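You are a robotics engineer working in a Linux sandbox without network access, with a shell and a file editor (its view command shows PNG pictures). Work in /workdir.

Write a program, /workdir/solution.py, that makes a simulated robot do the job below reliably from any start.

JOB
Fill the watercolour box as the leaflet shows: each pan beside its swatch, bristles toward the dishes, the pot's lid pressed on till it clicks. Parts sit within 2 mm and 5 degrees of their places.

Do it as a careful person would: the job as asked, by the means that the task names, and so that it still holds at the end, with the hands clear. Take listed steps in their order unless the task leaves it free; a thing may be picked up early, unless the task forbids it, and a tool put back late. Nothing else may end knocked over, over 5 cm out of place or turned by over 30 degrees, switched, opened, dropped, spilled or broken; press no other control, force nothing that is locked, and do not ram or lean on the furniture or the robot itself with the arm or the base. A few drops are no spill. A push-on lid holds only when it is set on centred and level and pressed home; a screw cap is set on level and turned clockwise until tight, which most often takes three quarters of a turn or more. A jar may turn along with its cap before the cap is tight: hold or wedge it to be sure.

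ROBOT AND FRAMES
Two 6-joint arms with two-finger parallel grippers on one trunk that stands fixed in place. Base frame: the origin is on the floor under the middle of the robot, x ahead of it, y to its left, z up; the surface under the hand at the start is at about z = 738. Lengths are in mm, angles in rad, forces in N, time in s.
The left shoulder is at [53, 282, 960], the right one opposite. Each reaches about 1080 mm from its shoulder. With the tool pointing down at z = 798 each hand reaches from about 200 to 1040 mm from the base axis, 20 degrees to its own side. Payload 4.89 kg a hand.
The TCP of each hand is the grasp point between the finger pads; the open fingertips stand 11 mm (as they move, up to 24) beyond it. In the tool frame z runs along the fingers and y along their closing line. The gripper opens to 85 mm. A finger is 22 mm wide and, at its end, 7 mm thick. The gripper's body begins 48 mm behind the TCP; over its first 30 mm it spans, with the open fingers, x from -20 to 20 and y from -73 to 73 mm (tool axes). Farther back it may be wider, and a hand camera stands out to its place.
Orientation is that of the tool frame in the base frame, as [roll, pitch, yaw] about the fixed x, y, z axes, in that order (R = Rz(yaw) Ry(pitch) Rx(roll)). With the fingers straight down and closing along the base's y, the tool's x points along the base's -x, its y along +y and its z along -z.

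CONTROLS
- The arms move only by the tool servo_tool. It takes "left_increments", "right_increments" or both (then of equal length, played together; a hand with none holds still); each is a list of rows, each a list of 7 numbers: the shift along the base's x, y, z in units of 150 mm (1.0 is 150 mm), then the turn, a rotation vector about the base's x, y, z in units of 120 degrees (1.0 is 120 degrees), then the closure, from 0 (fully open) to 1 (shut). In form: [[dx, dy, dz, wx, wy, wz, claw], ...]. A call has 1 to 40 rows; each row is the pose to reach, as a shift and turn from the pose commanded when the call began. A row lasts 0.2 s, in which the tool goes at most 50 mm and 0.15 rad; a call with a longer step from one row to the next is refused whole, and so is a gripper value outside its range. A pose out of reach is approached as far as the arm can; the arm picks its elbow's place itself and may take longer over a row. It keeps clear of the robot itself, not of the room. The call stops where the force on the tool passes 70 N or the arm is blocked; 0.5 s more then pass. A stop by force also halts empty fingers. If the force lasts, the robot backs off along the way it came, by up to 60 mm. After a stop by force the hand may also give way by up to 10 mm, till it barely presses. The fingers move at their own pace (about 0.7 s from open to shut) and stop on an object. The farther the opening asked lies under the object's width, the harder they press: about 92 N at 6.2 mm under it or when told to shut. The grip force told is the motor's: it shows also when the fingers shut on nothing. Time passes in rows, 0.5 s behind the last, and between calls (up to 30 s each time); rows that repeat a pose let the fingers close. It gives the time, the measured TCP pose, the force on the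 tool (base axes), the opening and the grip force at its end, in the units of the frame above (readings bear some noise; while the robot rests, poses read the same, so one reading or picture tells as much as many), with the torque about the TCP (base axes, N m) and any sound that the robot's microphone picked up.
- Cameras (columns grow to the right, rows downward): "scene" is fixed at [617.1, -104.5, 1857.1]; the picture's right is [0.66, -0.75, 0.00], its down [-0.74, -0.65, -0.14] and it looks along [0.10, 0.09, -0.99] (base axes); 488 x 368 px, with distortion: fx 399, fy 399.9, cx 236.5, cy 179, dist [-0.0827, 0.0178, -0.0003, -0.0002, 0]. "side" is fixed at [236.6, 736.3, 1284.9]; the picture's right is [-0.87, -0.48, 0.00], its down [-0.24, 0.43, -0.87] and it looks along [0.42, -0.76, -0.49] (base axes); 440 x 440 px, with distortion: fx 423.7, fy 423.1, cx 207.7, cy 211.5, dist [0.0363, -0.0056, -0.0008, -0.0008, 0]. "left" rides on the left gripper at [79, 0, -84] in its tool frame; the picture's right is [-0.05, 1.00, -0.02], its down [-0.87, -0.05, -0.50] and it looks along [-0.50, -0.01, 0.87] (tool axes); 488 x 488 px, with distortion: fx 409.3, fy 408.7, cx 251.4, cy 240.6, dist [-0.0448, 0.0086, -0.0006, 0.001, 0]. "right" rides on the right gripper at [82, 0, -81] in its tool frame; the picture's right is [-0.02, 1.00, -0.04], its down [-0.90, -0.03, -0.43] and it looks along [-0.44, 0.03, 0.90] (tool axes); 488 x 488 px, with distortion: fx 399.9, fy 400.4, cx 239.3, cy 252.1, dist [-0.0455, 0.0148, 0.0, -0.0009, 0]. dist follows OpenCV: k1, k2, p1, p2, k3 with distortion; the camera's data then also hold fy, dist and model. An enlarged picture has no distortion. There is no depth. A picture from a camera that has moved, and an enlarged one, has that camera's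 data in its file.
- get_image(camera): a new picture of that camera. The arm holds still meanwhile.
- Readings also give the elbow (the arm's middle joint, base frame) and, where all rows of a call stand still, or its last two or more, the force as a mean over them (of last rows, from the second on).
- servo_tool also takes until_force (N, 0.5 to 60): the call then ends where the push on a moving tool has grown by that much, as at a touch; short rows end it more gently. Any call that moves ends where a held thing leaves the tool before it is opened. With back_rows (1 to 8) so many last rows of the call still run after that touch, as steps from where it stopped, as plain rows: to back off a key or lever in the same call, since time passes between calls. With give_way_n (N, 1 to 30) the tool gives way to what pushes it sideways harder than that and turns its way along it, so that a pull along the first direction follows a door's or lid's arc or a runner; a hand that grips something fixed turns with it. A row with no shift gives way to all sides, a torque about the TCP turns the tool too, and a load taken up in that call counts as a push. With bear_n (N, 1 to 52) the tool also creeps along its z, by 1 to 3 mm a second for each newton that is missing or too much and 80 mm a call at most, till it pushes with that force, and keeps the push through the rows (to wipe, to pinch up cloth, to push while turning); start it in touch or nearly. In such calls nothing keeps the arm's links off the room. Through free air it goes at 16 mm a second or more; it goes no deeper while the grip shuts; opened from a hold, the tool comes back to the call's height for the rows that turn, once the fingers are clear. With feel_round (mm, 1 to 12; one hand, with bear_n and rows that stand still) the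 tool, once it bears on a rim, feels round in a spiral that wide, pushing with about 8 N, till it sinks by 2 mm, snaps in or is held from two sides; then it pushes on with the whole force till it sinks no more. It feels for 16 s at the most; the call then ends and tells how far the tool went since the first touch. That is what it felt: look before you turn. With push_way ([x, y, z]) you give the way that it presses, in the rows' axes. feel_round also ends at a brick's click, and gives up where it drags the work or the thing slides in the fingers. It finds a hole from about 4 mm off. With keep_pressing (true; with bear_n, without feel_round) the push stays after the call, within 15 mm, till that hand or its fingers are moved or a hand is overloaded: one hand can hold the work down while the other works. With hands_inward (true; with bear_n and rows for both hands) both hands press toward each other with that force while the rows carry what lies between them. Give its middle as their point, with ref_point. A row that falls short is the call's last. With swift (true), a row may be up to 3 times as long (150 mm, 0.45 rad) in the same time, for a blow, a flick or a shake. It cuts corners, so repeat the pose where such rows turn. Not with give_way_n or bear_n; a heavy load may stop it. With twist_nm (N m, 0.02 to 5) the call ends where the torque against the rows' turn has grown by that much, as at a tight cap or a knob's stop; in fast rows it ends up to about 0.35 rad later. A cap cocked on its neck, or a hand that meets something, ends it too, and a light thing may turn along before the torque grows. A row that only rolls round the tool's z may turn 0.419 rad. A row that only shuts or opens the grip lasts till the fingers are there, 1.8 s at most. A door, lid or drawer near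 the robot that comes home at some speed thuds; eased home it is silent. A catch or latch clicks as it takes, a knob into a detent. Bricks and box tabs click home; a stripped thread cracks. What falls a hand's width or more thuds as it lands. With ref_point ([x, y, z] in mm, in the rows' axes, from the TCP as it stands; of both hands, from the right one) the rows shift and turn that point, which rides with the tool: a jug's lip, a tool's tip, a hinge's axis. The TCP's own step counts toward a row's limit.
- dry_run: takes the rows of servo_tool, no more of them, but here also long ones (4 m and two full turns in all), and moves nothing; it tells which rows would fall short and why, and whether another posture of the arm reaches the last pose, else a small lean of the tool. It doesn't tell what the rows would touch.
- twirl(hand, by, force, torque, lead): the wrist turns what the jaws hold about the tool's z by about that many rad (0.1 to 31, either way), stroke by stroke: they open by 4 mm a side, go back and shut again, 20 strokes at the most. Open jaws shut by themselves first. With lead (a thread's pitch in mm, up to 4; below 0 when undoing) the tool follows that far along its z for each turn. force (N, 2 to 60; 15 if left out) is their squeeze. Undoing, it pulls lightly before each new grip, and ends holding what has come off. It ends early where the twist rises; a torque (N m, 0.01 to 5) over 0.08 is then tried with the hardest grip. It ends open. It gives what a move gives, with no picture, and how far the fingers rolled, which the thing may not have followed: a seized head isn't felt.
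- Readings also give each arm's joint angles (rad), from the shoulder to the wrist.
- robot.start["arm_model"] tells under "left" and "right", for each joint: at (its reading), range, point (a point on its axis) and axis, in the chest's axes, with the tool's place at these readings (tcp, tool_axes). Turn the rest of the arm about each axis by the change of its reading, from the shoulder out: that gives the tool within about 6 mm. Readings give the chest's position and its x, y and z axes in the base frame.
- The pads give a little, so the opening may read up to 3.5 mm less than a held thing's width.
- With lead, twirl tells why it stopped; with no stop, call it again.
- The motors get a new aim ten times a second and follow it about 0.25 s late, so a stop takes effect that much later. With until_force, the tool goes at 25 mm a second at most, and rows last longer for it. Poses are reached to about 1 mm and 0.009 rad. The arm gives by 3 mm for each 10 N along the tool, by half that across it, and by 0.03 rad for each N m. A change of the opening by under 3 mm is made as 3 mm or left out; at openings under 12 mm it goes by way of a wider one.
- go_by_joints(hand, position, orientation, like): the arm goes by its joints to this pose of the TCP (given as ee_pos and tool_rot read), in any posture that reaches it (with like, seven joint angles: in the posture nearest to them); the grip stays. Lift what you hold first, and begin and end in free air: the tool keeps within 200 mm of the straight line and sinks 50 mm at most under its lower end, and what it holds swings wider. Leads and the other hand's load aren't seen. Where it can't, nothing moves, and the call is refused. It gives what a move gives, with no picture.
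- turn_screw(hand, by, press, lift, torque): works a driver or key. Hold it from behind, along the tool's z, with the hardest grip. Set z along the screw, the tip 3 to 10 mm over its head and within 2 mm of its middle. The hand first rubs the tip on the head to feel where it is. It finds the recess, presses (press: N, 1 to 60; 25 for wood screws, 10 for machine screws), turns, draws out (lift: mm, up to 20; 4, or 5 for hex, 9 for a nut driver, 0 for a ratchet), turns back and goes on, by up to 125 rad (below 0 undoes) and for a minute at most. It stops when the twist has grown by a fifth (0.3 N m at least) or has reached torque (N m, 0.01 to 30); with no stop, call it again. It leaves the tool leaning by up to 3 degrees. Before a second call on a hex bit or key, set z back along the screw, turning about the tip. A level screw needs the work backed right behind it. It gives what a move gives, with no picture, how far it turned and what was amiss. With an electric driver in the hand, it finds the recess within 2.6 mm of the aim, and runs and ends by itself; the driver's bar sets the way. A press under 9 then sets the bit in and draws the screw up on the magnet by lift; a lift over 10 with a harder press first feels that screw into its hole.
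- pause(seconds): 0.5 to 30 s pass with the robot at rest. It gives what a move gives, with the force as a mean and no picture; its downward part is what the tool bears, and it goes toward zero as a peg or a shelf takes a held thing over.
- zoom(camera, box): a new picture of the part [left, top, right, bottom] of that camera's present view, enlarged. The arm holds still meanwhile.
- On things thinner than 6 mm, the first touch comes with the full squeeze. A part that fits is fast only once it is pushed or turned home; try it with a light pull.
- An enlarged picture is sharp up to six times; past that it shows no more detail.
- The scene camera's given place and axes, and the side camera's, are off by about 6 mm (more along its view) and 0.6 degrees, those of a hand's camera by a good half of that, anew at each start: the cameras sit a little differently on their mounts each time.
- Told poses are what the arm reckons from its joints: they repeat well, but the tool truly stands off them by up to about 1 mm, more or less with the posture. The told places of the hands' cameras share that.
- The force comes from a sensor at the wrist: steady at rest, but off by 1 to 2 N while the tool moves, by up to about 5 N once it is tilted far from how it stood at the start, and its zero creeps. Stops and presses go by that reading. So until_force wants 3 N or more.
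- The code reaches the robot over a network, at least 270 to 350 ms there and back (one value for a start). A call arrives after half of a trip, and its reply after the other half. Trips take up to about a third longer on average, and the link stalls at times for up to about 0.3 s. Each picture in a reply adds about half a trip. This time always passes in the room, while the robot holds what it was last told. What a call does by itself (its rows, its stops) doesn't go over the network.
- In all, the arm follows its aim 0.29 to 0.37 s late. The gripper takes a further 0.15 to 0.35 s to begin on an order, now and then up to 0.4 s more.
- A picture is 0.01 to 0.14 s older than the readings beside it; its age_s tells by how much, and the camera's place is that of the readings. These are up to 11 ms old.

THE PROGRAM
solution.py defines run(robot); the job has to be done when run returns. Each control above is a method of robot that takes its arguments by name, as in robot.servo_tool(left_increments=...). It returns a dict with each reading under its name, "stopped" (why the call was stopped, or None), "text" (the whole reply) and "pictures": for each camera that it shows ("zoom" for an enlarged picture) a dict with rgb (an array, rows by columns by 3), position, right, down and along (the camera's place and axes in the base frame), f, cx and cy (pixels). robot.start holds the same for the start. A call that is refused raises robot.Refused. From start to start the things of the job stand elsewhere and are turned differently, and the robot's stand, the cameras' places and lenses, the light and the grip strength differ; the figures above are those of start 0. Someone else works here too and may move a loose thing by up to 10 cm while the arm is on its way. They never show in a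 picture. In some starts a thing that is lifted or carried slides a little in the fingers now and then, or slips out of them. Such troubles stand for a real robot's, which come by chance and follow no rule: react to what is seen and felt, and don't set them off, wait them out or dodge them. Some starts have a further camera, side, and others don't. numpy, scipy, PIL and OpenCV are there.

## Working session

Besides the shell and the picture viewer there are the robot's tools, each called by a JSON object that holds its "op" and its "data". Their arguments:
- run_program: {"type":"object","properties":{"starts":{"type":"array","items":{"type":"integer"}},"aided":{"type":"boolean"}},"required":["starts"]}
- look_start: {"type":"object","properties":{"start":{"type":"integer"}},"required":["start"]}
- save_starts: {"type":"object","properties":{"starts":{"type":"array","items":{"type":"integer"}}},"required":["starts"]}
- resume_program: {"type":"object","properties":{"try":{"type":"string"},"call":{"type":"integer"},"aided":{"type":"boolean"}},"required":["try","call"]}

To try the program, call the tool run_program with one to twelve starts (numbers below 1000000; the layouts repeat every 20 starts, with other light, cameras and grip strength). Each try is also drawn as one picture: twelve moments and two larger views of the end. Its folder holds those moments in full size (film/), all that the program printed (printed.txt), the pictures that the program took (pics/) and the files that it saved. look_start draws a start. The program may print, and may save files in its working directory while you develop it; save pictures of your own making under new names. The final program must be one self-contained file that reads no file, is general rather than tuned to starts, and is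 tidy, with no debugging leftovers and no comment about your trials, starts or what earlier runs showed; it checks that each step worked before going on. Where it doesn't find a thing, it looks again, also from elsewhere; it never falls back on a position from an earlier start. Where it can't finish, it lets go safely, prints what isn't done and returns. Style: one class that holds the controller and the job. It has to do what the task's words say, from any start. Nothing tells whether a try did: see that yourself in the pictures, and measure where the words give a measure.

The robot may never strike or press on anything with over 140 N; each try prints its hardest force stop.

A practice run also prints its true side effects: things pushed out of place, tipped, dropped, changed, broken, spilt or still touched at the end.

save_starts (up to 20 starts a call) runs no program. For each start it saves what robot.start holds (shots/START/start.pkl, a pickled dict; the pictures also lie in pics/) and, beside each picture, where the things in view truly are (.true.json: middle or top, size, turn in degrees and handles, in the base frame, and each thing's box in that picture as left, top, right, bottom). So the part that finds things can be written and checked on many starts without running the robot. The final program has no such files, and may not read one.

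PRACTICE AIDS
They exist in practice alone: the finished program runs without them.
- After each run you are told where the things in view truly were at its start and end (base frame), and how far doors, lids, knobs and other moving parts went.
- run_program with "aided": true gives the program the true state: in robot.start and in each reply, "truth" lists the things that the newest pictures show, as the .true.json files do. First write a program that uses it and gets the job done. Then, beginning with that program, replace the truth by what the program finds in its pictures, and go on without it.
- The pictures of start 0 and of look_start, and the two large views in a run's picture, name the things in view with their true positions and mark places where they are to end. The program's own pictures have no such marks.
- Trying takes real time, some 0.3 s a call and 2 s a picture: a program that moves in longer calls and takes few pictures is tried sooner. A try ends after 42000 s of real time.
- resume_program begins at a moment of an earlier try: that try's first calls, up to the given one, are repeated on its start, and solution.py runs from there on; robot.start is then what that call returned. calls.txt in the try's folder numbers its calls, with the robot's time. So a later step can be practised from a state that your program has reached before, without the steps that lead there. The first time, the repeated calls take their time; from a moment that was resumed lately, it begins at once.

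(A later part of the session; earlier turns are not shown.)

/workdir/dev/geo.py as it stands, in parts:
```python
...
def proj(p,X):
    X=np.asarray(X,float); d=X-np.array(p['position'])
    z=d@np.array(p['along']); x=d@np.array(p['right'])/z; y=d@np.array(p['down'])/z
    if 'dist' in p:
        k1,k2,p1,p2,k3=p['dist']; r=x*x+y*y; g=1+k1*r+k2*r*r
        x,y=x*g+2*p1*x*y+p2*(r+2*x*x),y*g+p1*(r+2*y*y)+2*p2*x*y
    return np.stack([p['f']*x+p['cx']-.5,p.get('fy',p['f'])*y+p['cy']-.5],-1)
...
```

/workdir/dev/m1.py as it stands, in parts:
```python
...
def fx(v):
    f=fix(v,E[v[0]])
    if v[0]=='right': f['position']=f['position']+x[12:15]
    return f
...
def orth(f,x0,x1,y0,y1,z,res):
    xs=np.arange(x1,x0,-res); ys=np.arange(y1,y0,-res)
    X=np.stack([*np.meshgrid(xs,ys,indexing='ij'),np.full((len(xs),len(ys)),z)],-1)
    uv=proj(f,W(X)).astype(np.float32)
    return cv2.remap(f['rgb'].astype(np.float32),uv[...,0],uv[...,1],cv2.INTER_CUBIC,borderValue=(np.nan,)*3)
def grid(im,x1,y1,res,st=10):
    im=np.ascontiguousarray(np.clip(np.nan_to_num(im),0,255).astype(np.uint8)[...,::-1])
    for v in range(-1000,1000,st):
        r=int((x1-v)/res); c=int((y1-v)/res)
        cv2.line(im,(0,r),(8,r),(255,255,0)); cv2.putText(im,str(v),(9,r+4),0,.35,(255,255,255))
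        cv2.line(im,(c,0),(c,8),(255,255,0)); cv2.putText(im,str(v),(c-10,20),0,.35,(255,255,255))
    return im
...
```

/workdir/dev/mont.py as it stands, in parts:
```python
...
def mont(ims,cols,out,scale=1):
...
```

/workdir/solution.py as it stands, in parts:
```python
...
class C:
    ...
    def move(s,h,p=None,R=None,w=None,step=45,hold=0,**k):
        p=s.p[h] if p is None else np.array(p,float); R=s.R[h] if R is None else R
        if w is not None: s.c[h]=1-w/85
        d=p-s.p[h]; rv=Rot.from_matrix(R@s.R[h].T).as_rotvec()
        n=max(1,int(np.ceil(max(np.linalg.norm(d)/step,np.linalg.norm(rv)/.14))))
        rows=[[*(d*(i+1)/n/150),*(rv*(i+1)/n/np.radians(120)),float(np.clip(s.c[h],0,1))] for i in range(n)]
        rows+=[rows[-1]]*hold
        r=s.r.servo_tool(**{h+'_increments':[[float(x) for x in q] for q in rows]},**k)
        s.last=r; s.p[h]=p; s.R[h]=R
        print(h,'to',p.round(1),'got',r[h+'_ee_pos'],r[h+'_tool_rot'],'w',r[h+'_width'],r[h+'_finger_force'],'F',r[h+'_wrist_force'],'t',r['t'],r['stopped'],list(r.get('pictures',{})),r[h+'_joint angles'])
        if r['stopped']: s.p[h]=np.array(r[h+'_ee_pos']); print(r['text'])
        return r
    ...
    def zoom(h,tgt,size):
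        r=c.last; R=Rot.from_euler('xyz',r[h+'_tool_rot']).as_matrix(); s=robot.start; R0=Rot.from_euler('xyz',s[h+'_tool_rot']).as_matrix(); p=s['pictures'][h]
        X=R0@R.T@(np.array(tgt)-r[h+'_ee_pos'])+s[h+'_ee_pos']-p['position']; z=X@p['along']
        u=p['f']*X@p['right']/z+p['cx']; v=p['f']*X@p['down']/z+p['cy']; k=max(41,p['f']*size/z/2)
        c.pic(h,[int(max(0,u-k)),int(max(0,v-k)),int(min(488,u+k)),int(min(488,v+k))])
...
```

View /workdir/v/a.png

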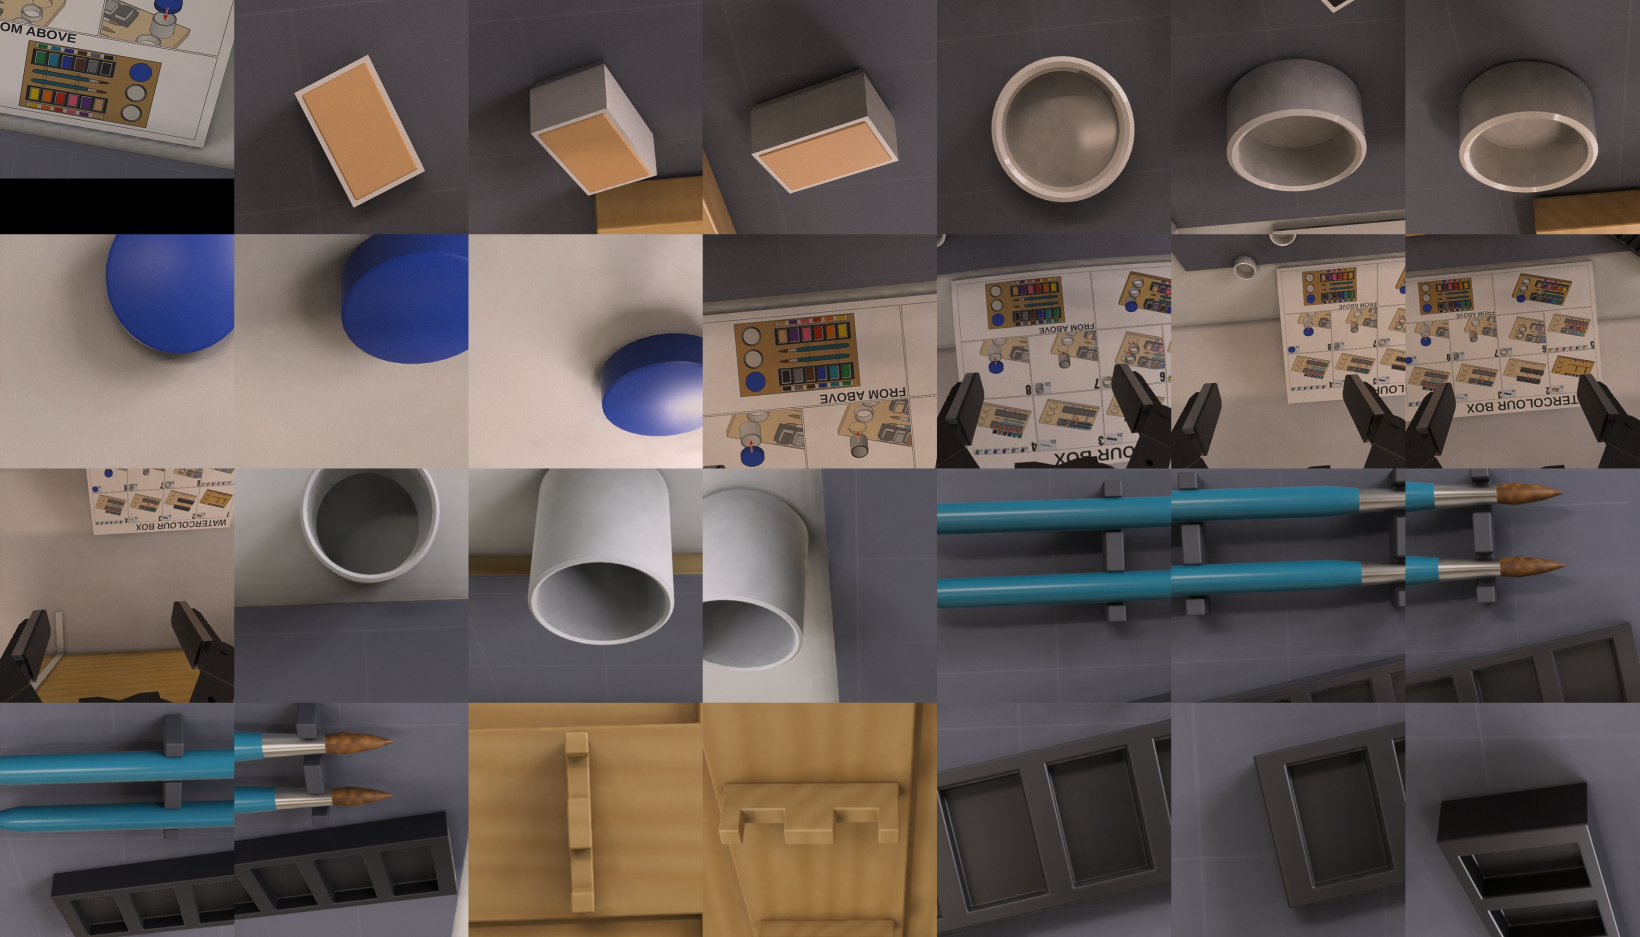

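```bash
cd /workdir; cat > dev/m2.py <<'E'
import sys; sys.path.insert(0,'dev')
from m1 import *
L3=pickle.load(open('runs/007_start18/log.pkl','rb')); F3=[fx(v) if v[0]!='scene' else v[2] for v in L3]
def ray(p,u,v):
    x=(u+.5-p['cx'])/p['f']; y=(v+.5-p['cy'])/p.get('fy',p['f'])
    if 'dist' in p: x,y=cv2.undistortPoints(np.array([[[x,y]]]),np.eye(3),p['dist'])[0,0]
    d=p['along']+p['right']*x+p['down']*y; return d/np.linalg.norm(d)
def tri(obs):
    A=0;b=0
    for p,u,v in obs:
        d=ray(p,u,v); M=np.eye(3)-np.outer(d,d); A=A+M; b=b+M@p['position']
    X=np.linalg.solve(A,b); return X,[np.round(proj(p,X)-[u,v],1) for p,u,v in obs]
def plane(f,o,a,b,na,nb,res):
    s=np.arange(-na,na+1e-6,res); t=np.arange(-nb,nb+1e-6,res)
    X=np.asarray(o,float)+s[:,None,None]*np.asarray(a)+t[None,:,None]*np.asarray(b)
    uv=proj(f,X).astype(np.float32)
    return cv2.remap(f['rgb'].astype(np.float32),uv[...,0],uv[...,1],cv2.INTER_CUBIC,borderValue=(np.nan,)*3)
def peaks(prof,x0,res,th=.02):
    from scipy.signal import find_peaks
    from scipy.ndimage import gaussian_filter1d as gf
    d=gf(np.log(prof+10),1.2,axis=0,order=1)/res; g=np.nan_to_num(np.linalg.norm(d,axis=1))
    return ' '.join('%.2f(%+.1f)'%(x0+k*res,g[k]*np.sign(d[k].sum())) for k in find_peaks(g,prominence=th*10)[0])
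def toB(X): return (X-O)@RB
E
python3 - <<'E'
import sys; sys.path.insert(0,'dev')
from m2 import *
mont([F3[i]['rgb'][...,::-1] for i in (1,2,3,23,24,10)],3,'v/a.png')
E
```

```text
(no output)
```

View /workdir/v/a.png

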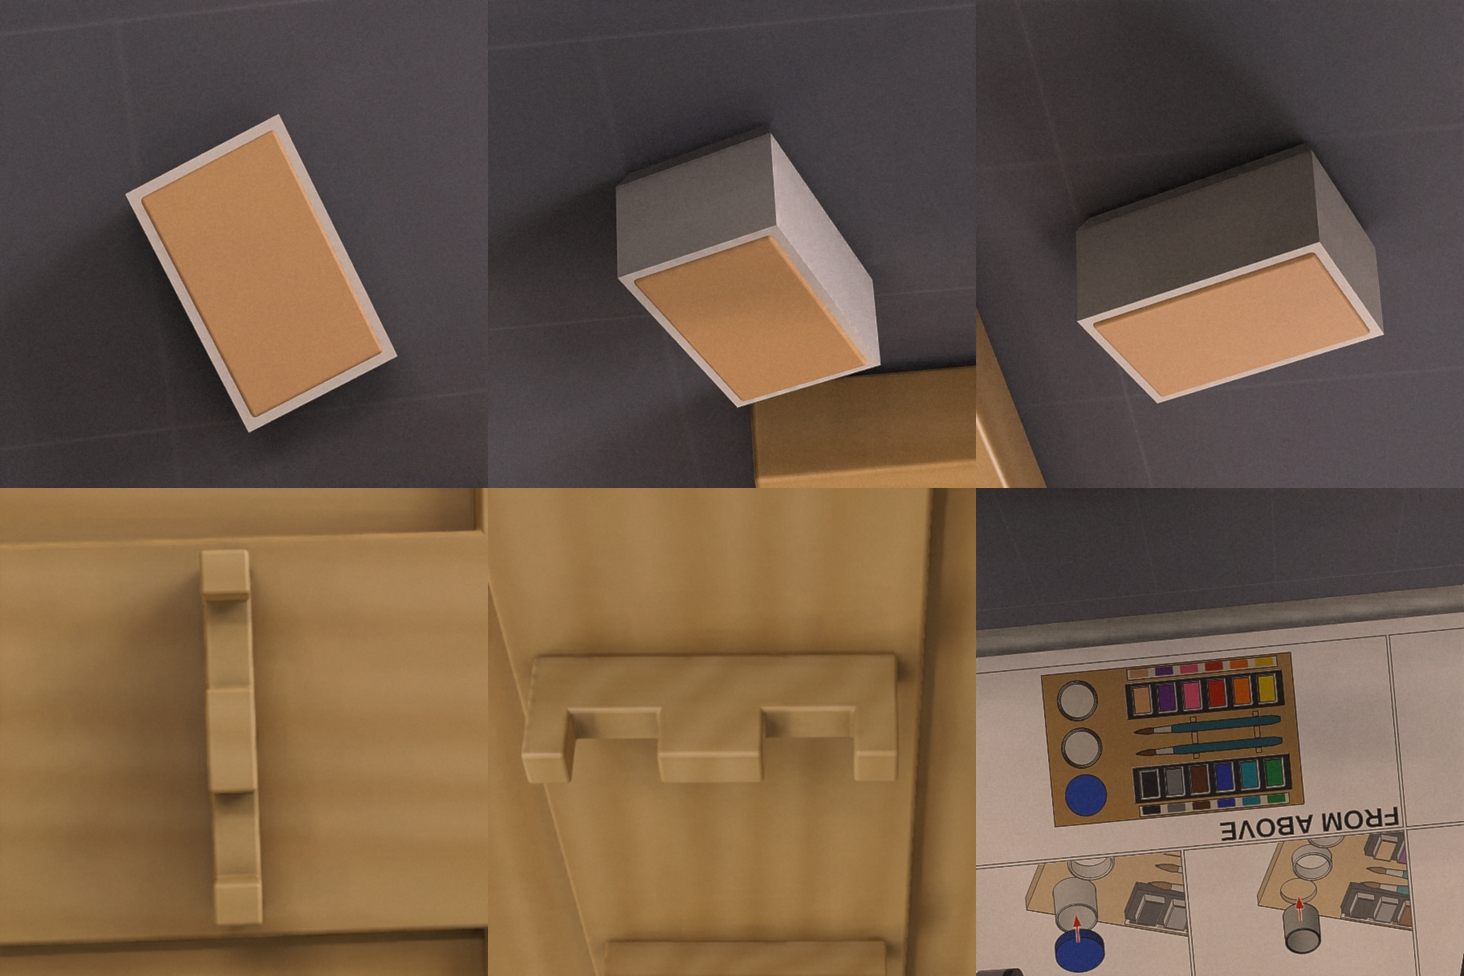

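```bash
cd /workdir; python3 - <<'E'
import sys; sys.path.insert(0,'dev')
from m2 import *
np.set_printoptions(suppress=True,precision=2)
a,b,c=F3[1:4]
P=[tri([(a,*u),(b,v[0]-488,v[1])])[0] for u,v in [((125.5,194),(617.5,278)),((279,114),(777,226)),((397.5,356),(880,364)),((249,432.5),(737,407))]]
print(np.array(P),[np.linalg.norm(P[i]-P[i-1]).round(2) for i in range(4)])
C=np.mean(P,0); ex=(P[1]-P[0]+P[2]-P[3]); ex[2]=0; ex/=np.linalg.norm(ex); ey=np.cross([0,0,1],ex); print(C,ex)
o=plane(a,C,ex,ey,14,20,.05); print('pan x',peaks(o[:,300:500].mean(1),-14,.05)); print('pan y',peaks(o[200:360].mean(0),-20,.05))
for s in (1,-1):
    o=plane(b,C+s*ey*15.15,[0,0,1],ex,20,3,.05); print('pan z',peaks(o.mean(1),-20,.05,.01))
a,b=F3[23:25]
for u,v in [((248,550),(523,754)),((248,594),(569,753)),((251,689),(659,753)),((255,791),(761,752)),((260,882),(856,751)),((261,923),(896,751)),((209,792),(761,780))]:
    X,r=tri([(a,u[0],u[1]-488),(b,v[0]-488,v[1]-488)]); print('rest',toB(X))
o=plane(b,W([0,56.6,10]),[0,0,1],RB[:,0],15,25,.05); print('rest z',peaks(o[:,700:760].mean(1),-5,.05,.008),'|',peaks(o[:,450:550].mean(1),-5,.05,.008))
o=plane(a,W([0,54,18]),RB[:,1],RB[:,0],8,25,.05); print('rest y',peaks(o[:,450:550].mean(1),46,.05,.008),'x',peaks(o[130:190].mean(0),-25,.05,.008))
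# rail
th=np.radians(105); eu=np.array([np.cos(th),np.sin(th),0]); ev=np.cross([0,0,1],eu)
ims=[]
for i,off in ((25,0),(26,-68)):
    o=plane(F3[i],np.array([709,351,753.7])+eu*off,ev,eu,25,30,.05); ims.append(cv2.resize(o[...,::-1]*1.8,None,fx=.5,fy=.5,interpolation=cv2.INTER_AREA))
    print('rail u',peaks(o[420:580].mean(0),off-30,.05)); k=600 if off else 330; print('rail v',peaks(o[:,k-80:k+80].mean(1),-25,.05))
# leaflet
for p,q in ((F3[10],[(1291.5-976,652.5-488),(1041-976,674.5-488),(1055-976,826.5-488),(1304.5-976,804-488)]),):
    dst=np.float32([[97,-82.5],[-175.5,-82.5],[-175.5,82.5],[97,82.5]]); px=np.float32(np.c_[(105-dst[:,0])/.25,(95-dst[:,1])/.25])
    H=cv2.getPerspectiveTransform(np.float32(q),px); w=cv2.warpPerspective(p['rgb'],H,(1200,760),flags=cv2.INTER_CUBIC)
    top=np.clip(np.nan_to_num(np.hstack(ims)),0,255).astype(np.uint8)[:,:1200]
    cv2.imwrite('v/a.png',np.vstack([top,grid(w*1.5,95,105,.25)]))
E
```

```text
[[ 591.21 -105.63  754.87]
 [ 583.27  -87.81  755.04]
 [ 610.76  -75.47  754.92]
 [ 618.76  -93.26  754.9 ]] [np.float64(30.2), np.float64(19.51), np.float64(30.14), np.float64(19.5)]
[601.   -90.54 754.93] [-0.41  0.91  0.  ]
pan x -11.60(-0.3) -10.25(-0.3) -9.95(-1.5) -9.75(+13.6) -8.50(-6.1) -8.25(+2.3) 8.25(+1.8) 8.65(+0.9) 9.60(+0.5) 9.85(-8.4) 10.05(+1.0)
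pan y -19.70(-0.3) -18.65(-0.3) -18.15(-0.2) -15.70(-0.3) -15.10(+12.2) -14.85(-0.7) -13.85(-5.1) -13.65(+1.9) 13.90(+3.8) 14.90(+0.6) 15.15(-9.8) 15.35(+1.0)
pan z -19.05(-0.2) -18.05(-0.2) -17.60(-0.2) -16.90(-0.2) -15.65(-0.4) -14.70(-0.5) -14.15(+1.8) -13.35(+0.2) -13.15(-0.4) -12.85(+3.6) -12.40(+0.5) -11.10(+0.1) -10.05(+0.2) -5.70(+0.1) -1.20(+0.1) -0.40(-0.5) -0.15(+4.2) 0.10(-0.4) 0.60(+0.3) 0.90(-4.5) 1.15(+1.1) 6.55(+0.1) 10.35(+0.2) 15.40(-0.2) 17.40(-0.3) 18.25(-0.3) 19.10(-0.5) 19.90(-0.5)
pan z -17.25(-0.1) -16.05(-0.2) -12.50(-0.1) -0.70(+2.4) -0.35(+0.4) -0.05(-7.4) 0.20(+0.7) 1.10(+0.2) 2.95(+0.1) 6.20(+0.2) 8.40(-0.2) 10.75(+0.2) 12.20(+0.8)
rest [-22.04  57.    15.85]
rest [-16.83  56.78  15.6 ]
rest [-5.99 56.76 15.71]
rest [ 6.01 56.79 15.73]
rest [17.01 56.97 15.85]
rest [21.81 56.92 15.88]
rest [ 5.85 51.32 15.72]
rest z -4.35(-0.1) -3.30(-0.1) -1.00(-0.2) 0.15(-0.9) 0.70(+1.9) 1.40(+0.2) 2.45(+0.1) 4.95(-0.1) 7.75(+0.1) 8.05(-0.1) 8.75(+1.2) 9.50(-0.7) 13.45(-1.2) 18.35(+0.1) 21.10(+0.1) 22.10(+0.1) | -4.55(-0.1) -3.70(-0.2) -2.00(-0.1) 0.15(-0.8) 0.70(+1.7) 2.25(+0.2) 8.05(+0.1) 14.85(+0.2) 15.45(+1.1) 16.25(-0.8) 16.65(+0.1) 19.90(-1.0)
rest y 46.15(-0.1) 49.45(-0.1) 51.30(+1.4) 51.60(+1.4) 52.15(-0.1) 56.60(+1.0) 57.15(-3.6) 57.45(+0.4) 59.30(+0.1) 60.75(+0.2) 61.75(+0.1) x -23.50(+0.8) -22.85(-0.3) -22.15(+1.7) -21.65(-0.4) -19.35(-0.1) -17.15(-2.0) -16.85(+0.6) -16.40(-1.9) -16.15(+0.5) -15.90(+0.5) -15.05(+0.5) -13.75(+0.5) -11.55(+0.1) -7.10(-0.2) -6.60(+0.5) -6.25(+0.9) -5.75(-0.4) -4.80(+0.1) -1.30(-0.1) 0.05(+0.1) 4.90(-0.1) 5.95(-3.3) 6.25(+1.0) 6.75(+0.6) 7.00(+0.6) 7.40(+0.5) 8.50(+0.6) 10.80(+0.1) 13.70(-0.1) 14.05(-0.2) 14.70(-0.2) 15.25(-0.2) 15.55(+0.8) 15.90(-0.4) 16.20(+0.4) 16.70(+1.0) 17.15(-0.6) 17.85(-0.1) 20.10(+0.1) 21.55(-1.6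) 22.30(+0.5) 22.65(-0.9) 23.15(-1.2) 23.35(+0.3) 24.20(+0.6)
rail u -23.80(+4.1) -23.40(-6.4) -22.35(+6.4) -22.00(-5.1) -21.10(+0.5) -3.35(-1.8) -2.85(+3.0) -2.40(-0.3) 3.30(+4.3) 3.65(-4.8) 3.95(+4.2) 4.30(-5.1) 5.20(+0.3) 22.60(+0.8) 23.00(-3.7) 23.30(+2.3) 23.90(-0.7) 24.25(+3.1) 24.75(-0.5)
rail v -20.05(+0.9) -19.85(-1.5) -19.60(+2.2) -16.55(+2.3) -16.25(-4.5) -15.90(+0.9) -15.45(-2.3) -15.20(+5.3) -14.90(-2.5) 11.30(-0.6) 13.95(-2.3) 14.30(+5.1) 14.85(-2.8) 15.25(+2.8) 18.35(+1.5) 18.60(-2.3) 18.80(+2.7)
rail u -85.75(-2.9) -85.40(+2.4) -84.90(-0.3) -78.95(+4.1) -78.60(-5.1) -78.30(+4.1) -78.00(-5.0) -77.10(+0.4) -59.70(+0.9) -59.30(-3.7) -59.00(+2.3) -58.40(-0.6) -58.05(+3.1) -57.60(-0.4)
rail v -24.90(-0.3) -20.25(+0.9) -20.05(-1.2) -19.80(+1.6) -19.50(-0.3) -16.70(+1.1) -16.35(-3.4) -16.10(+1.1) -15.65(-2.2) -15.40(+3.9) -15.10(-2.2) 11.10(-0.7) 13.70(-1.3) 14.05(+4.6) 14.55(-2.9) 14.85(+3.5) 18.10(+0.9) 18.30(-1.8) 18.50(+3.0)
```

View /workdir/v/a.png

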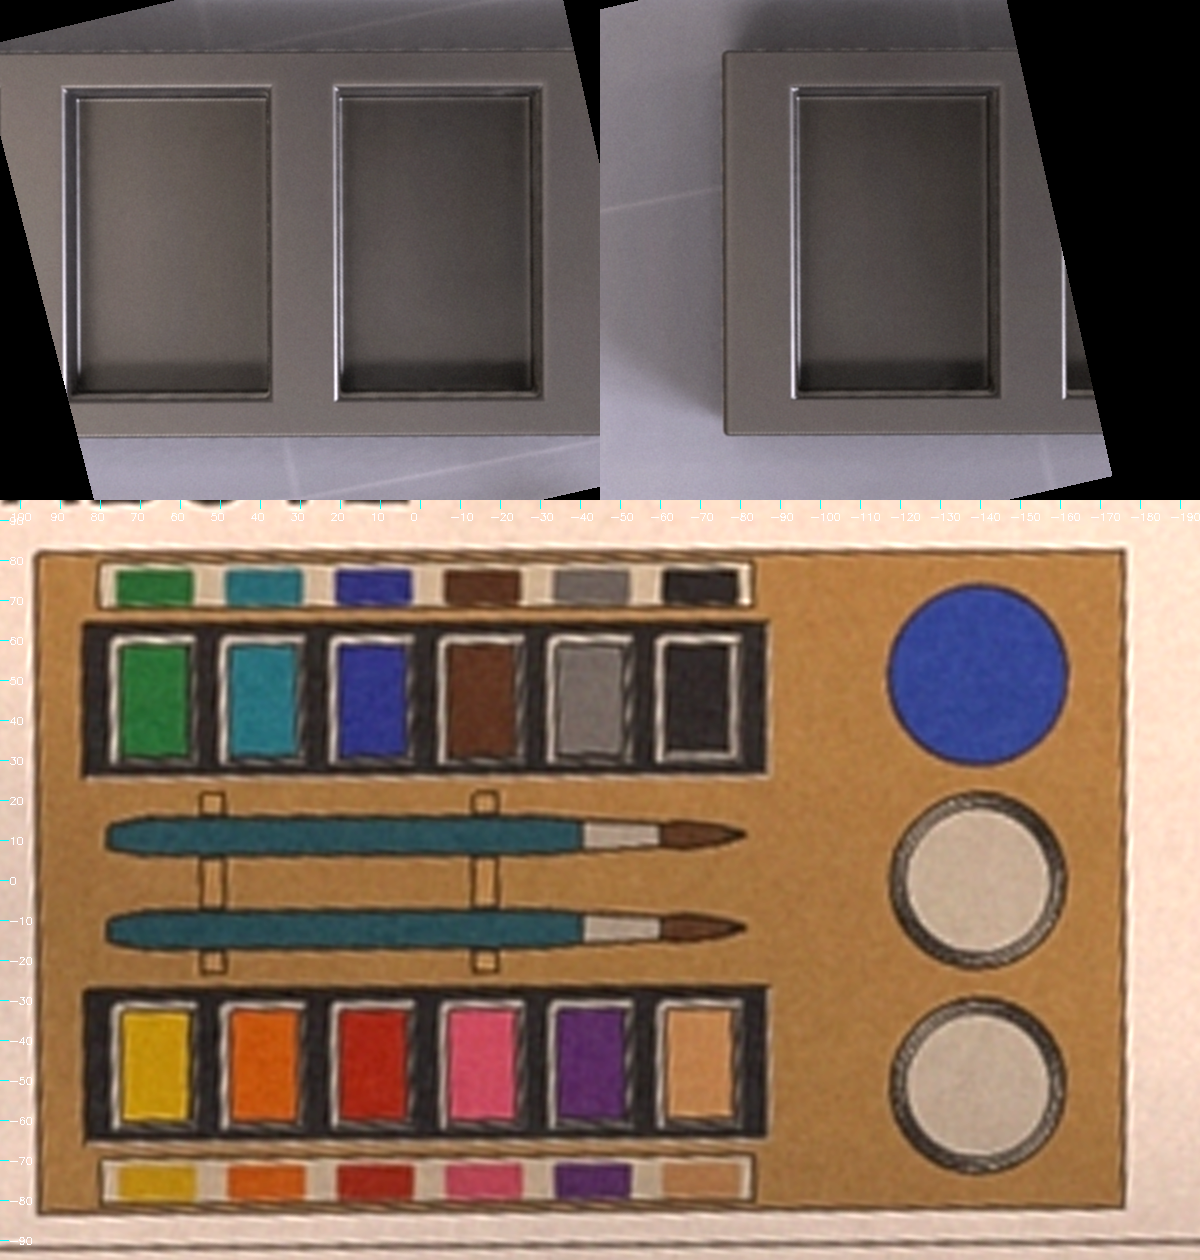

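```bash
cd /workdir; python3 - <<'E'
import sys; sys.path.insert(0,'dev')
from m2 import *
from scipy.optimize import differential_evolution as de
np.set_printoptions(suppress=True,precision=2)
def gm(p):
    o=cv2.GaussianBlur(np.log(p['rgb'].astype(np.float32)+10),(0,0),1.5); return np.minimum(sum(cv2.Sobel(o,-1,a,1-a)**2 for a in(0,1)).sum(2)**.5/8,.15)**.5
t=np.linspace(0,2*np.pi,90,endpoint=False); U=np.c_[np.cos(t),np.sin(t),0*t]
ims=[]
for name,idx,c,r in (('dish',(4,5,6),(800,-134,759.5),21.3),('lid',(7,8,9),(409,129,742),22.5),('pot',(15,16,17),(503,334,772),19.5)):
    G=[gm(F3[i]) for i in idx]
    def f(x):
        return -sum(map_coordinates(g,proj(F3[i],x[:3]+U*x[3]).T[::-1],order=1).mean() for g,i in zip(G,idx))
    s=de(f,[(c[0]-4,c[0]+4),(c[1]-4,c[1]+4),(c[2]-5,c[2]+5),(r-1.2,r+1.2)],seed=0,tol=1e-4,popsize=40); print(name,s.x)
    C=s.x[:3]
    rr=np.arange(12,26,.05); uv=proj(F3[idx[0]],C+rr[:,None,None]*U[None]).astype(np.float32)
    o=cv2.remap(F3[idx[0]]['rgb'].astype(np.float32),uv[...,0],uv[...,1],cv2.INTER_CUBIC,borderValue=(np.nan,)*3); print('  r',peaks(np.nanmean(o,1),12,.05))
    for i in idx[1:]:
        d=F3[i]['position']-C; d[2]=0; d/=np.linalg.norm(d)
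        o=plane(F3[i],C+d*s.x[3],[0,0,1],np.cross(d,[0,0,1]),55,1,.1); print('  z',peaks(o.mean(1),-55,.1,.03))
# brush
def hit(p,u,v,z):
    d=ray(p,u,v); return p['position']+d*(z-p['position'][2])/d[2]
k=1/.48
X,r=tri([(F3[20],(1567-1405.4)*k,(565.5-468.5)*k),(F3[22],(393-234.2)*k,(795-702.7)*k)]); print('tip',X,r,toB(X))
X2,r=tri([(F3[20],(1563-1405.4)*k,(492.5-468.5)*k),(F3[22],(393-234.2)*k,(741.5-702.7)*k)]); print('tip',X2,r,toB(X2))
print('mat',[toB(hit(F2[15],320,820-488,740)),toB(hit(F2[13],843-488,114,740))])
print('leaflet foot',[toB(hit(F3[10],u,v,730)) for u,v in ((0,168),(487,125))],'mat far',[toB(hit(F3[10],u,v,740)) for u,v in ((0,141),(487,96))])
X,r=tri([(F3[13],(1604-1405.4)*k,(411-234.2)*k),(F3[12],487,0)][:1]+[(F3[14],(233)*k,(527-468.5)*k)]);
X,r=tri([(F3[12],(1287-1171.2)*k,(403-234.2)*k),(F3[14],(94)*k,(534-468.5)*k)]); print('leaflet top right',toB(X),r)
print('leaflet foot corners',toB(hit(F3[12],(1277-1171.2)*k,(268-234.2)*k,730)),toB(hit(F3[13],(1591-1405.4)*k,(261-234.2)*k,730)))
z=toB(X2)[2]
B=[orth(F3[i],-10,-70,190,370,z,.15) if 0 else orth(F3[i],-70,-5,180,370,z,.15) for i in (18,19,20)]
o=np.nanmean(B,0); o2=orth(F2[11],-70,-5,180,370,z,.15)
cv2.imwrite('v/a.png',np.vstack([grid(o*1.3,-5,370,.15),grid(orth(F2[11],-70,-5,150,340,z,.15)*1.6,-5,340,.15)]))
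E
```

```text
dish [ 800.04 -133.43  759.88   21.39]
  r 16.80(+1.1) 17.95(+0.9) 19.50(+0.5) 20.30(-0.5) 20.95(-1.8) 21.70(-3.0)
  z -29.90(-0.4) -18.20(+2.0) -0.10(+1.6) 2.20(-2.7) 12.70(-0.9) 24.90(+2.6) 26.50(-4.5) 31.40(-0.4) 34.50(+1.8) 35.10(-0.6) 37.10(-1.7) 37.60(+4.7)
  z -18.90(-1.6) -18.00(+3.3) -15.00(+0.4) 0.10(+2.6) 2.50(-0.4) 12.80(-0.3) 25.00(+2.8) 26.60(-5.5) 27.60(-0.5)
lid [409.04 128.99 741.36  22.53]
  r 19.85(-0.2) 22.75(+1.7)
  z 0.00(+0.5) 33.30(+4.0)
  z -10.80(-3.9) -3.40(+0.4) 0.00(+1.7) 26.20(+2.1)
pot [501.97 331.82 772.14  18.34]
  r 17.20(+2.6) 18.25(-0.9) 19.30(-1.4)
  z 0.20(-5.5) 22.60(+2.0) 23.70(-3.4)
  z -41.00(+0.6) 0.10(-5.0) 20.00(+1.3)
tip [650.96 406.9  751.43] [array([-0.6,  0.1]), array([ 0.5, -0. ])] [-29.12 319.75  -6.46]
tip [627.64 405.03 751.43] [array([0.7, 0.1]), array([-0.8, -0.1])] [-52.51 319.52  -6.47]
mat [array([-156.82,  349.64,  -17.89]), array([-156.24,  350.08,  -17.89])]
leaflet foot [array([ 178.31, -225.34,  -27.89]), array([180.35,  -0.51, -27.89])] mat far [array([ 156.34, -214.25,  -17.89]), array([157.2 ,  -7.77, -17.89])]
leaflet top right [ 331.91 -248.79  234.74] [array([ 1.6, -1. ]), array([-1.3,  0.8])]
leaflet foot corners [ 180.14 -245.67  -27.89] [178.4  174.12 -27.89]
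```

View /workdir/v/a.png

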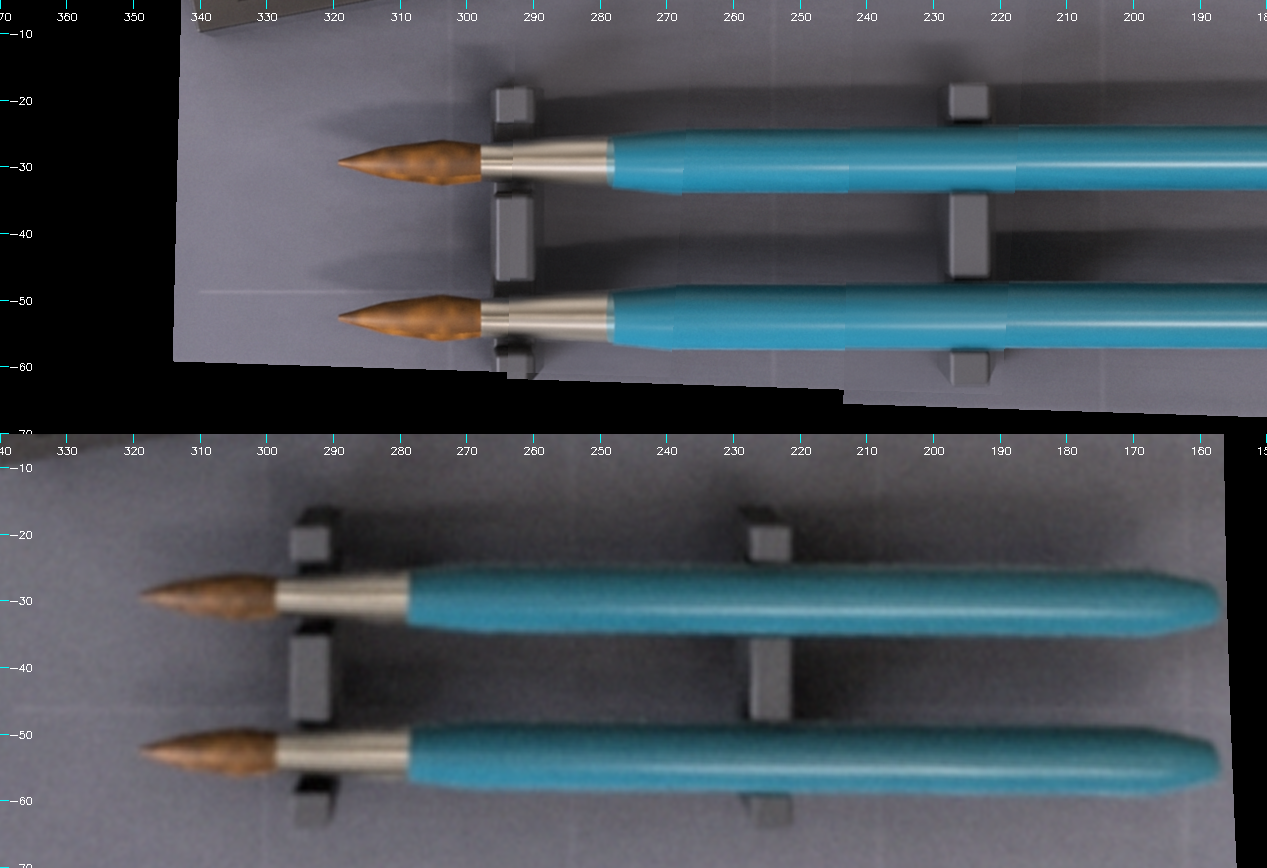

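```bash
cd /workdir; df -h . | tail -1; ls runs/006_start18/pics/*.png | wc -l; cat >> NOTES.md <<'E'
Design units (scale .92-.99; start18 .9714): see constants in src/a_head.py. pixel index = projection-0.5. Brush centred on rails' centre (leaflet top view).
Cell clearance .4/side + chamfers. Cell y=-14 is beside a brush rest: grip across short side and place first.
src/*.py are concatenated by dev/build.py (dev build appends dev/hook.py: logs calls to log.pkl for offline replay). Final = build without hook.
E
mkdir -p src; cat > src/a_head.py <<'E'
"""Fill the watercolour box in the leaflet's order: rails, brushes, pans, dishes, pot, lid.

The hand cameras are calibrated on the box's swatches. Every part is then located by
fitting the edges of its model to pictures: before it is taken, in the hand, and in its seat.
Poses are 4 x 4 matrices, lengths are in mm and angles in rad.
"""
from itertools import product
from types import SimpleNamespace

import cv2
import numpy as np
from numpy.linalg import inv, norm
from scipy import fft, ndimage
from scipy.optimize import least_squares, linear_sum_assignment
from scipy.spatial.transform import Rotation

DEG = np.pi / 180
SIDE = {"left": 1, "right": -1}
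DOWN = np.diag([-1.0, 1.0, -1.0, 1.0])
WIDE = 85.0
PAD_HALF_WIDTH = 11.0
TABLE_GUESS = 738.0

# The kit at its design size; its true scale is measured on the box. The box's frame lies on
# its top, midway between the swatches, with x toward the far row and y away from the wells.
HALF = {"rail": (20, 88, 7), "brush": (5, 82.3, 5), "pan": (15.5, 10, 8.1),
        "dish": (22, 22, 10), "pot": (20, 20, 21.5), "lid": (23.2, 23.2, 5.9)}
COUNT = {"rail": 2, "brush": 2, "pan": 12, "dish": 2, "pot": 1, "lid": 1}
ROUND = ("dish", "pot", "lid")
CELLS = (70, 42, 14, -14, -42, -70)
SWATCH_X, RAIL_X, BRUSH_X, WELL_X, WELL_Y = 76.43, 47, 12, 53, -142
BOX_SPAN = ((-85, -180, -18), (85, 100, 0))
REST_SPANS = (((-22.8, 52.8, 0), (22.8, 58.8, 16.3)), ((-22.8, -17.8, 0), (22.8, -11.8, 16.3)))
LABEL_HEIGHT = 0.2
MAT_THICKNESS = 10


def shift(x, y, z):
    pose = np.eye(4)
    pose[:3, 3] = x, y, z
    return pose


def turn(x, y, z):
    pose = np.eye(4)
    pose[:3, :3] = cv2.Rodrigues(np.array([x, y, z], float))[0]
    return pose


def rotvec(pose):
    return Rotation.from_matrix(pose[:3, :3]).as_rotvec()


def apply(pose, points):
    return np.asarray(points, float) @ pose[:3, :3].T + pose[:3, 3]


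def placed(pose, point):
    """The pose's orientation at another point."""
    return shift(*(point - pose[:3, 3])) @ pose


def nudged(pose, step):
    """The pose shifted by step[:3] and turned about its own origin by step[3:]."""
    return placed(turn(*step[3:]) @ pose, pose[:3, 3] + step[:3])


def between(start, end):
    """The step that nudges one pose onto another."""
    return np.r_[end[:3, 3] - start[:3, 3], rotvec(end @ inv(start))]


def unit(vectors):
    return vectors / (norm(vectors, axis=-1, keepdims=True) + 1e-9)


def block(pose, low, high, scale=1.0):
    """A solid cuboid, as its middle's pose and its half sizes."""
    low, high = np.multiply(low, scale), np.multiply(high, scale)
    return pose @ shift(*(low + high) / 2), np.abs(high - low) / 2


class BoxFiller:
    """The controller and the job. A step that fails raises RuntimeError and is tried anew."""

    def __init__(self, robot):
        self.robot = robot
        self.reading = robot.start
        self.random = np.random.default_rng(0)
        self.opening = {hand: WIDE for hand in SIDE}
        self.arm_error = {hand: np.zeros(3) for hand in SIDE}
        self.mount_error = {hand: np.eye(4) for hand in SIDE}
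        self.lens = {hand: self.make_view(robot.start["pictures"][hand], hand) for hand in SIDE}
        self.mount = {hand: inv(self.tool(hand)) @ self.lens[hand].pose for hand in SIDE}
        self.scale = 0.96
        self.box = None
        self.mat = None
        self.swatches = {}
        self.parts = []
        self.held = None

E
cat > src/b_arm.py <<'E'
    # ------------------------------------------------------------------ arms

    def tool(self, hand):
        pose = shift(*(self.reading[hand + "_ee_pos"] + self.arm_error[hand]))
        pose[:3, :3] = Rotation.from_euler("xyz", self.reading[hand + "_tool_rot"]).as_matrix()
        return pose

    def chain(self, hand, angles):
        """The tool's pose at these joint angles, with a point and the axis of each joint."""
        model = self.robot.start["arm_model"][hand]
        frame = shift(*self.robot.start["chest position"])
        frame[:3, :3] = np.transpose(self.robot.start["chest axes"])
        points, axes = [], []
        for point, axis, change in zip(np.array(model["point"]), np.array(model["axis"]),
                                       np.subtract(angles, model["at"])):
            points.append(apply(frame, point))
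            axes.append(frame[:3, :3] @ axis)
            joint = turn(*axis * change)
            joint[:3, 3] = point - joint[:3, :3] @ point
            frame = frame @ joint
        tool = shift(*model["tcp"])
        tool[:3, :3] = np.transpose(model["tool_axes"])
        return frame @ tool, np.array(points), np.array(axes)

    def posture(self, hand, pose, bend=0.22):
        """Joint angles for a pose, with the elbow bent and the wrist off the table, or None."""
        model = self.robot.start["arm_model"][hand]
        angles = np.array(model["at"])
        low, high = np.transpose(model["range"])
        for _ in range(25):
            tool, points, axes = self.chain(hand, angles)
            error = between(tool, pose) * [1, 1, 1, 300, 300, 300]
            if norm(error) < 0.3:
                easy = angles[3] > bend and np.sin(angles[5]) > 0.4 and abs(angles[6]) < 2.9
                return angles if easy and points[3:6, 2].min() > TABLE_GUESS + 125 else None
            rates = np.vstack([np.cross(axes, tool[:3, 3] - points).T, 300 * axes.T])
            step = np.linalg.solve(rates.T @ rates + 30 * np.eye(7), rates.T @ error)
            angles = angles + step * min(1, 0.6 / np.abs(step[:6]).max())
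            angles[:6] = np.clip(angles[:6], low[:6], high[:6])
            angles[6] = (angles[6] + np.pi) % (2 * np.pi) - np.pi
        return None

    def outward(self, hand, point):
        """The level direction from the arm's base toward a point."""
        base = self.robot.start["arm_model"][hand]["point"][1]
        return unit(np.array([point[0] - base[0], point[1] - base[1], 0.0]))

    def play(self, hand, poses, **options):
        """Send the tool through the poses; returns why it was stopped, or None."""
        closure = float(np.clip(1 - self.opening[hand] / WIDE, 0, 1))
        units = np.repeat([150, 120 * DEG], 3)
        start = self.tool(hand)
        for first in range(0, len(poses), 40):
            batch = poses[first:first + 40]
            rows = [(between(start, pose) / units).tolist() + [closure] for pose in batch]
            self.reading = self.robot.servo_tool(**{hand + "_increments": rows}, **options)
            if self.reading["stopped"]:
                return self.reading["stopped"]
            start = batch[-1]
        return None

    @staticmethod
    def line(start, end, pace):
        step = between(start, end)
        count = int(max(norm(step[:3]) / pace, norm(step[3:]) / 0.13)) + 1
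        return [nudged(start, step * (i + 1) / count) for i in range(count)]

    def move(self, hand, pose, pace=20, **options):
        return self.play(hand, self.line(self.tool(hand), pose, pace), **options)

    def jaws(self, hand, opening):
        """Drive the fingers to an opening; returns the opening they came to."""
        self.opening[hand] = opening
        self.play(hand, [self.tool(hand)] * 3)
        return self.reading[hand + "_width"]

    def route(self, hand, goal, height):
        """Poses that lead up, across with the lowest point at this height, and down."""
        start = self.tool(hand)
        angles = np.array(self.reading[hand + "_joint angles"])
        final = self.posture(hand, goal, 0.08)
        if final is None:
            raise RuntimeError("a pose is out of reach")
        solids = self.gripper(hand) + self.load(hand)

        def raised(pose):
            return shift(0, 0, max(0, height - self.lowest(solids, pose))) @ pose

        ends = raised(start)[:3, 3], raised(goal)[:3, 3]
        count = int(max(norm(ends[1] - ends[0]) / 42, np.abs(final - angles).max() / 0.115)) + 1
        stations = [start, raised(start), raised(start)]
        for share in np.arange(1, count) / count:
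            pose = self.chain(hand, angles + share * (final - angles))[0]
            stations.append(raised(placed(pose, ends[0] + share * (ends[1] - ends[0]))))
        return stations + [raised(goal), raised(goal), goal]

    def travel(self, hand, goal):
        """Bring the tool to a pose over everything that stands on the table."""
        floor = TABLE_GUESS + 120 if self.box is None else self.box[2, 3] + 36
        solids, obstacles = self.gripper(hand) + self.load(hand), self.obstacles()
        for height in floor + np.array([0, 15, 35, 60, 100]):
            stations = self.route(hand, goal, height)
            if all(self.gap(solids, obstacles, pose) > 8 for pose in stations[2:-2]):
                break
        poses = []
        for here, there in zip(stations, stations[1:]):
            if poses or norm(between(here, there)) > 0.01:
                poses += self.line(here, there, 45)
        stopped = self.play(hand, poses)
        if stopped:
            raise RuntimeError(stopped)
        if norm(between(self.tool(hand), goal)[:3]) > 4:
            self.move(hand, goal)
        if norm(between(self.tool(hand), goal)[:3]) > 4:
            raise RuntimeError("the arm fell short")

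    def park(self, hand):
        rest = shift(400, 500 * SIDE[hand], TABLE_GUESS + 250) @ DOWN
        if norm(between(self.tool(hand), rest)[:3]) > 20:
            self.travel(hand, rest)

    def make_room(self, hand):
        self.park("left" if hand == "right" else "right")

    # ------------------------------------------------------------------ solids

    @staticmethod
    def fingertip(opening):
        """How far the fingertips stand beyond the TCP."""
        return np.interp(opening, [0, 15, 30, 45, 60, 85], [24.3, 24.6, 23.9, 22.1, 19.2, 11.3])

    def fingers(self, opening):
        """The fingers' pads, knuckles and links as solids in the tool's frame."""
        inner, tip = opening / 2, self.fingertip(opening)
        spans = (((-PAD_HALF_WIDTH, inner, tip - 38), (PAD_HALF_WIDTH, inner + 7.5, tip)),
                 ((-8, inner + 7, tip - 38), (8, inner + 17, tip - 16)),
                 ((-15, inner, tip - 52), (15, inner + 30, tip - 36)),
                 ((-20, inner / 2, -48), (20, min(73, inner + 52), tip - 50)))
        return [block(np.eye(4), np.multiply(low, (1, side, 1)), np.multiply(high, (1, side, 1)))
                for low, high in spans for side in (1, -1)]

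    def gripper(self, hand, opening=None):
        """The whole hand with its camera, as solids in the tool's frame."""
        return self.fingers(self.opening[hand] if opening is None else opening) + [
            block(np.eye(4), (-24, -73, -78), (24, 73, -48)),
            block(np.eye(4), (-55, -50, -290), (50, 50, -78)),
            block(self.mount[hand], (-28, -26, -42), (28, 26, 8))]

    def load(self, hand):
        holding = self.held is not None and self.held.hand == hand
        return self.body(self.held.part.kind, self.held.pose) if holding else []

    def half(self, kind):
        return np.multiply(HALF[kind], self.scale)

    def body(self, kind, pose):
        """A part as solids; four cuboids make an octagon round a round part."""
        if kind in ROUND:
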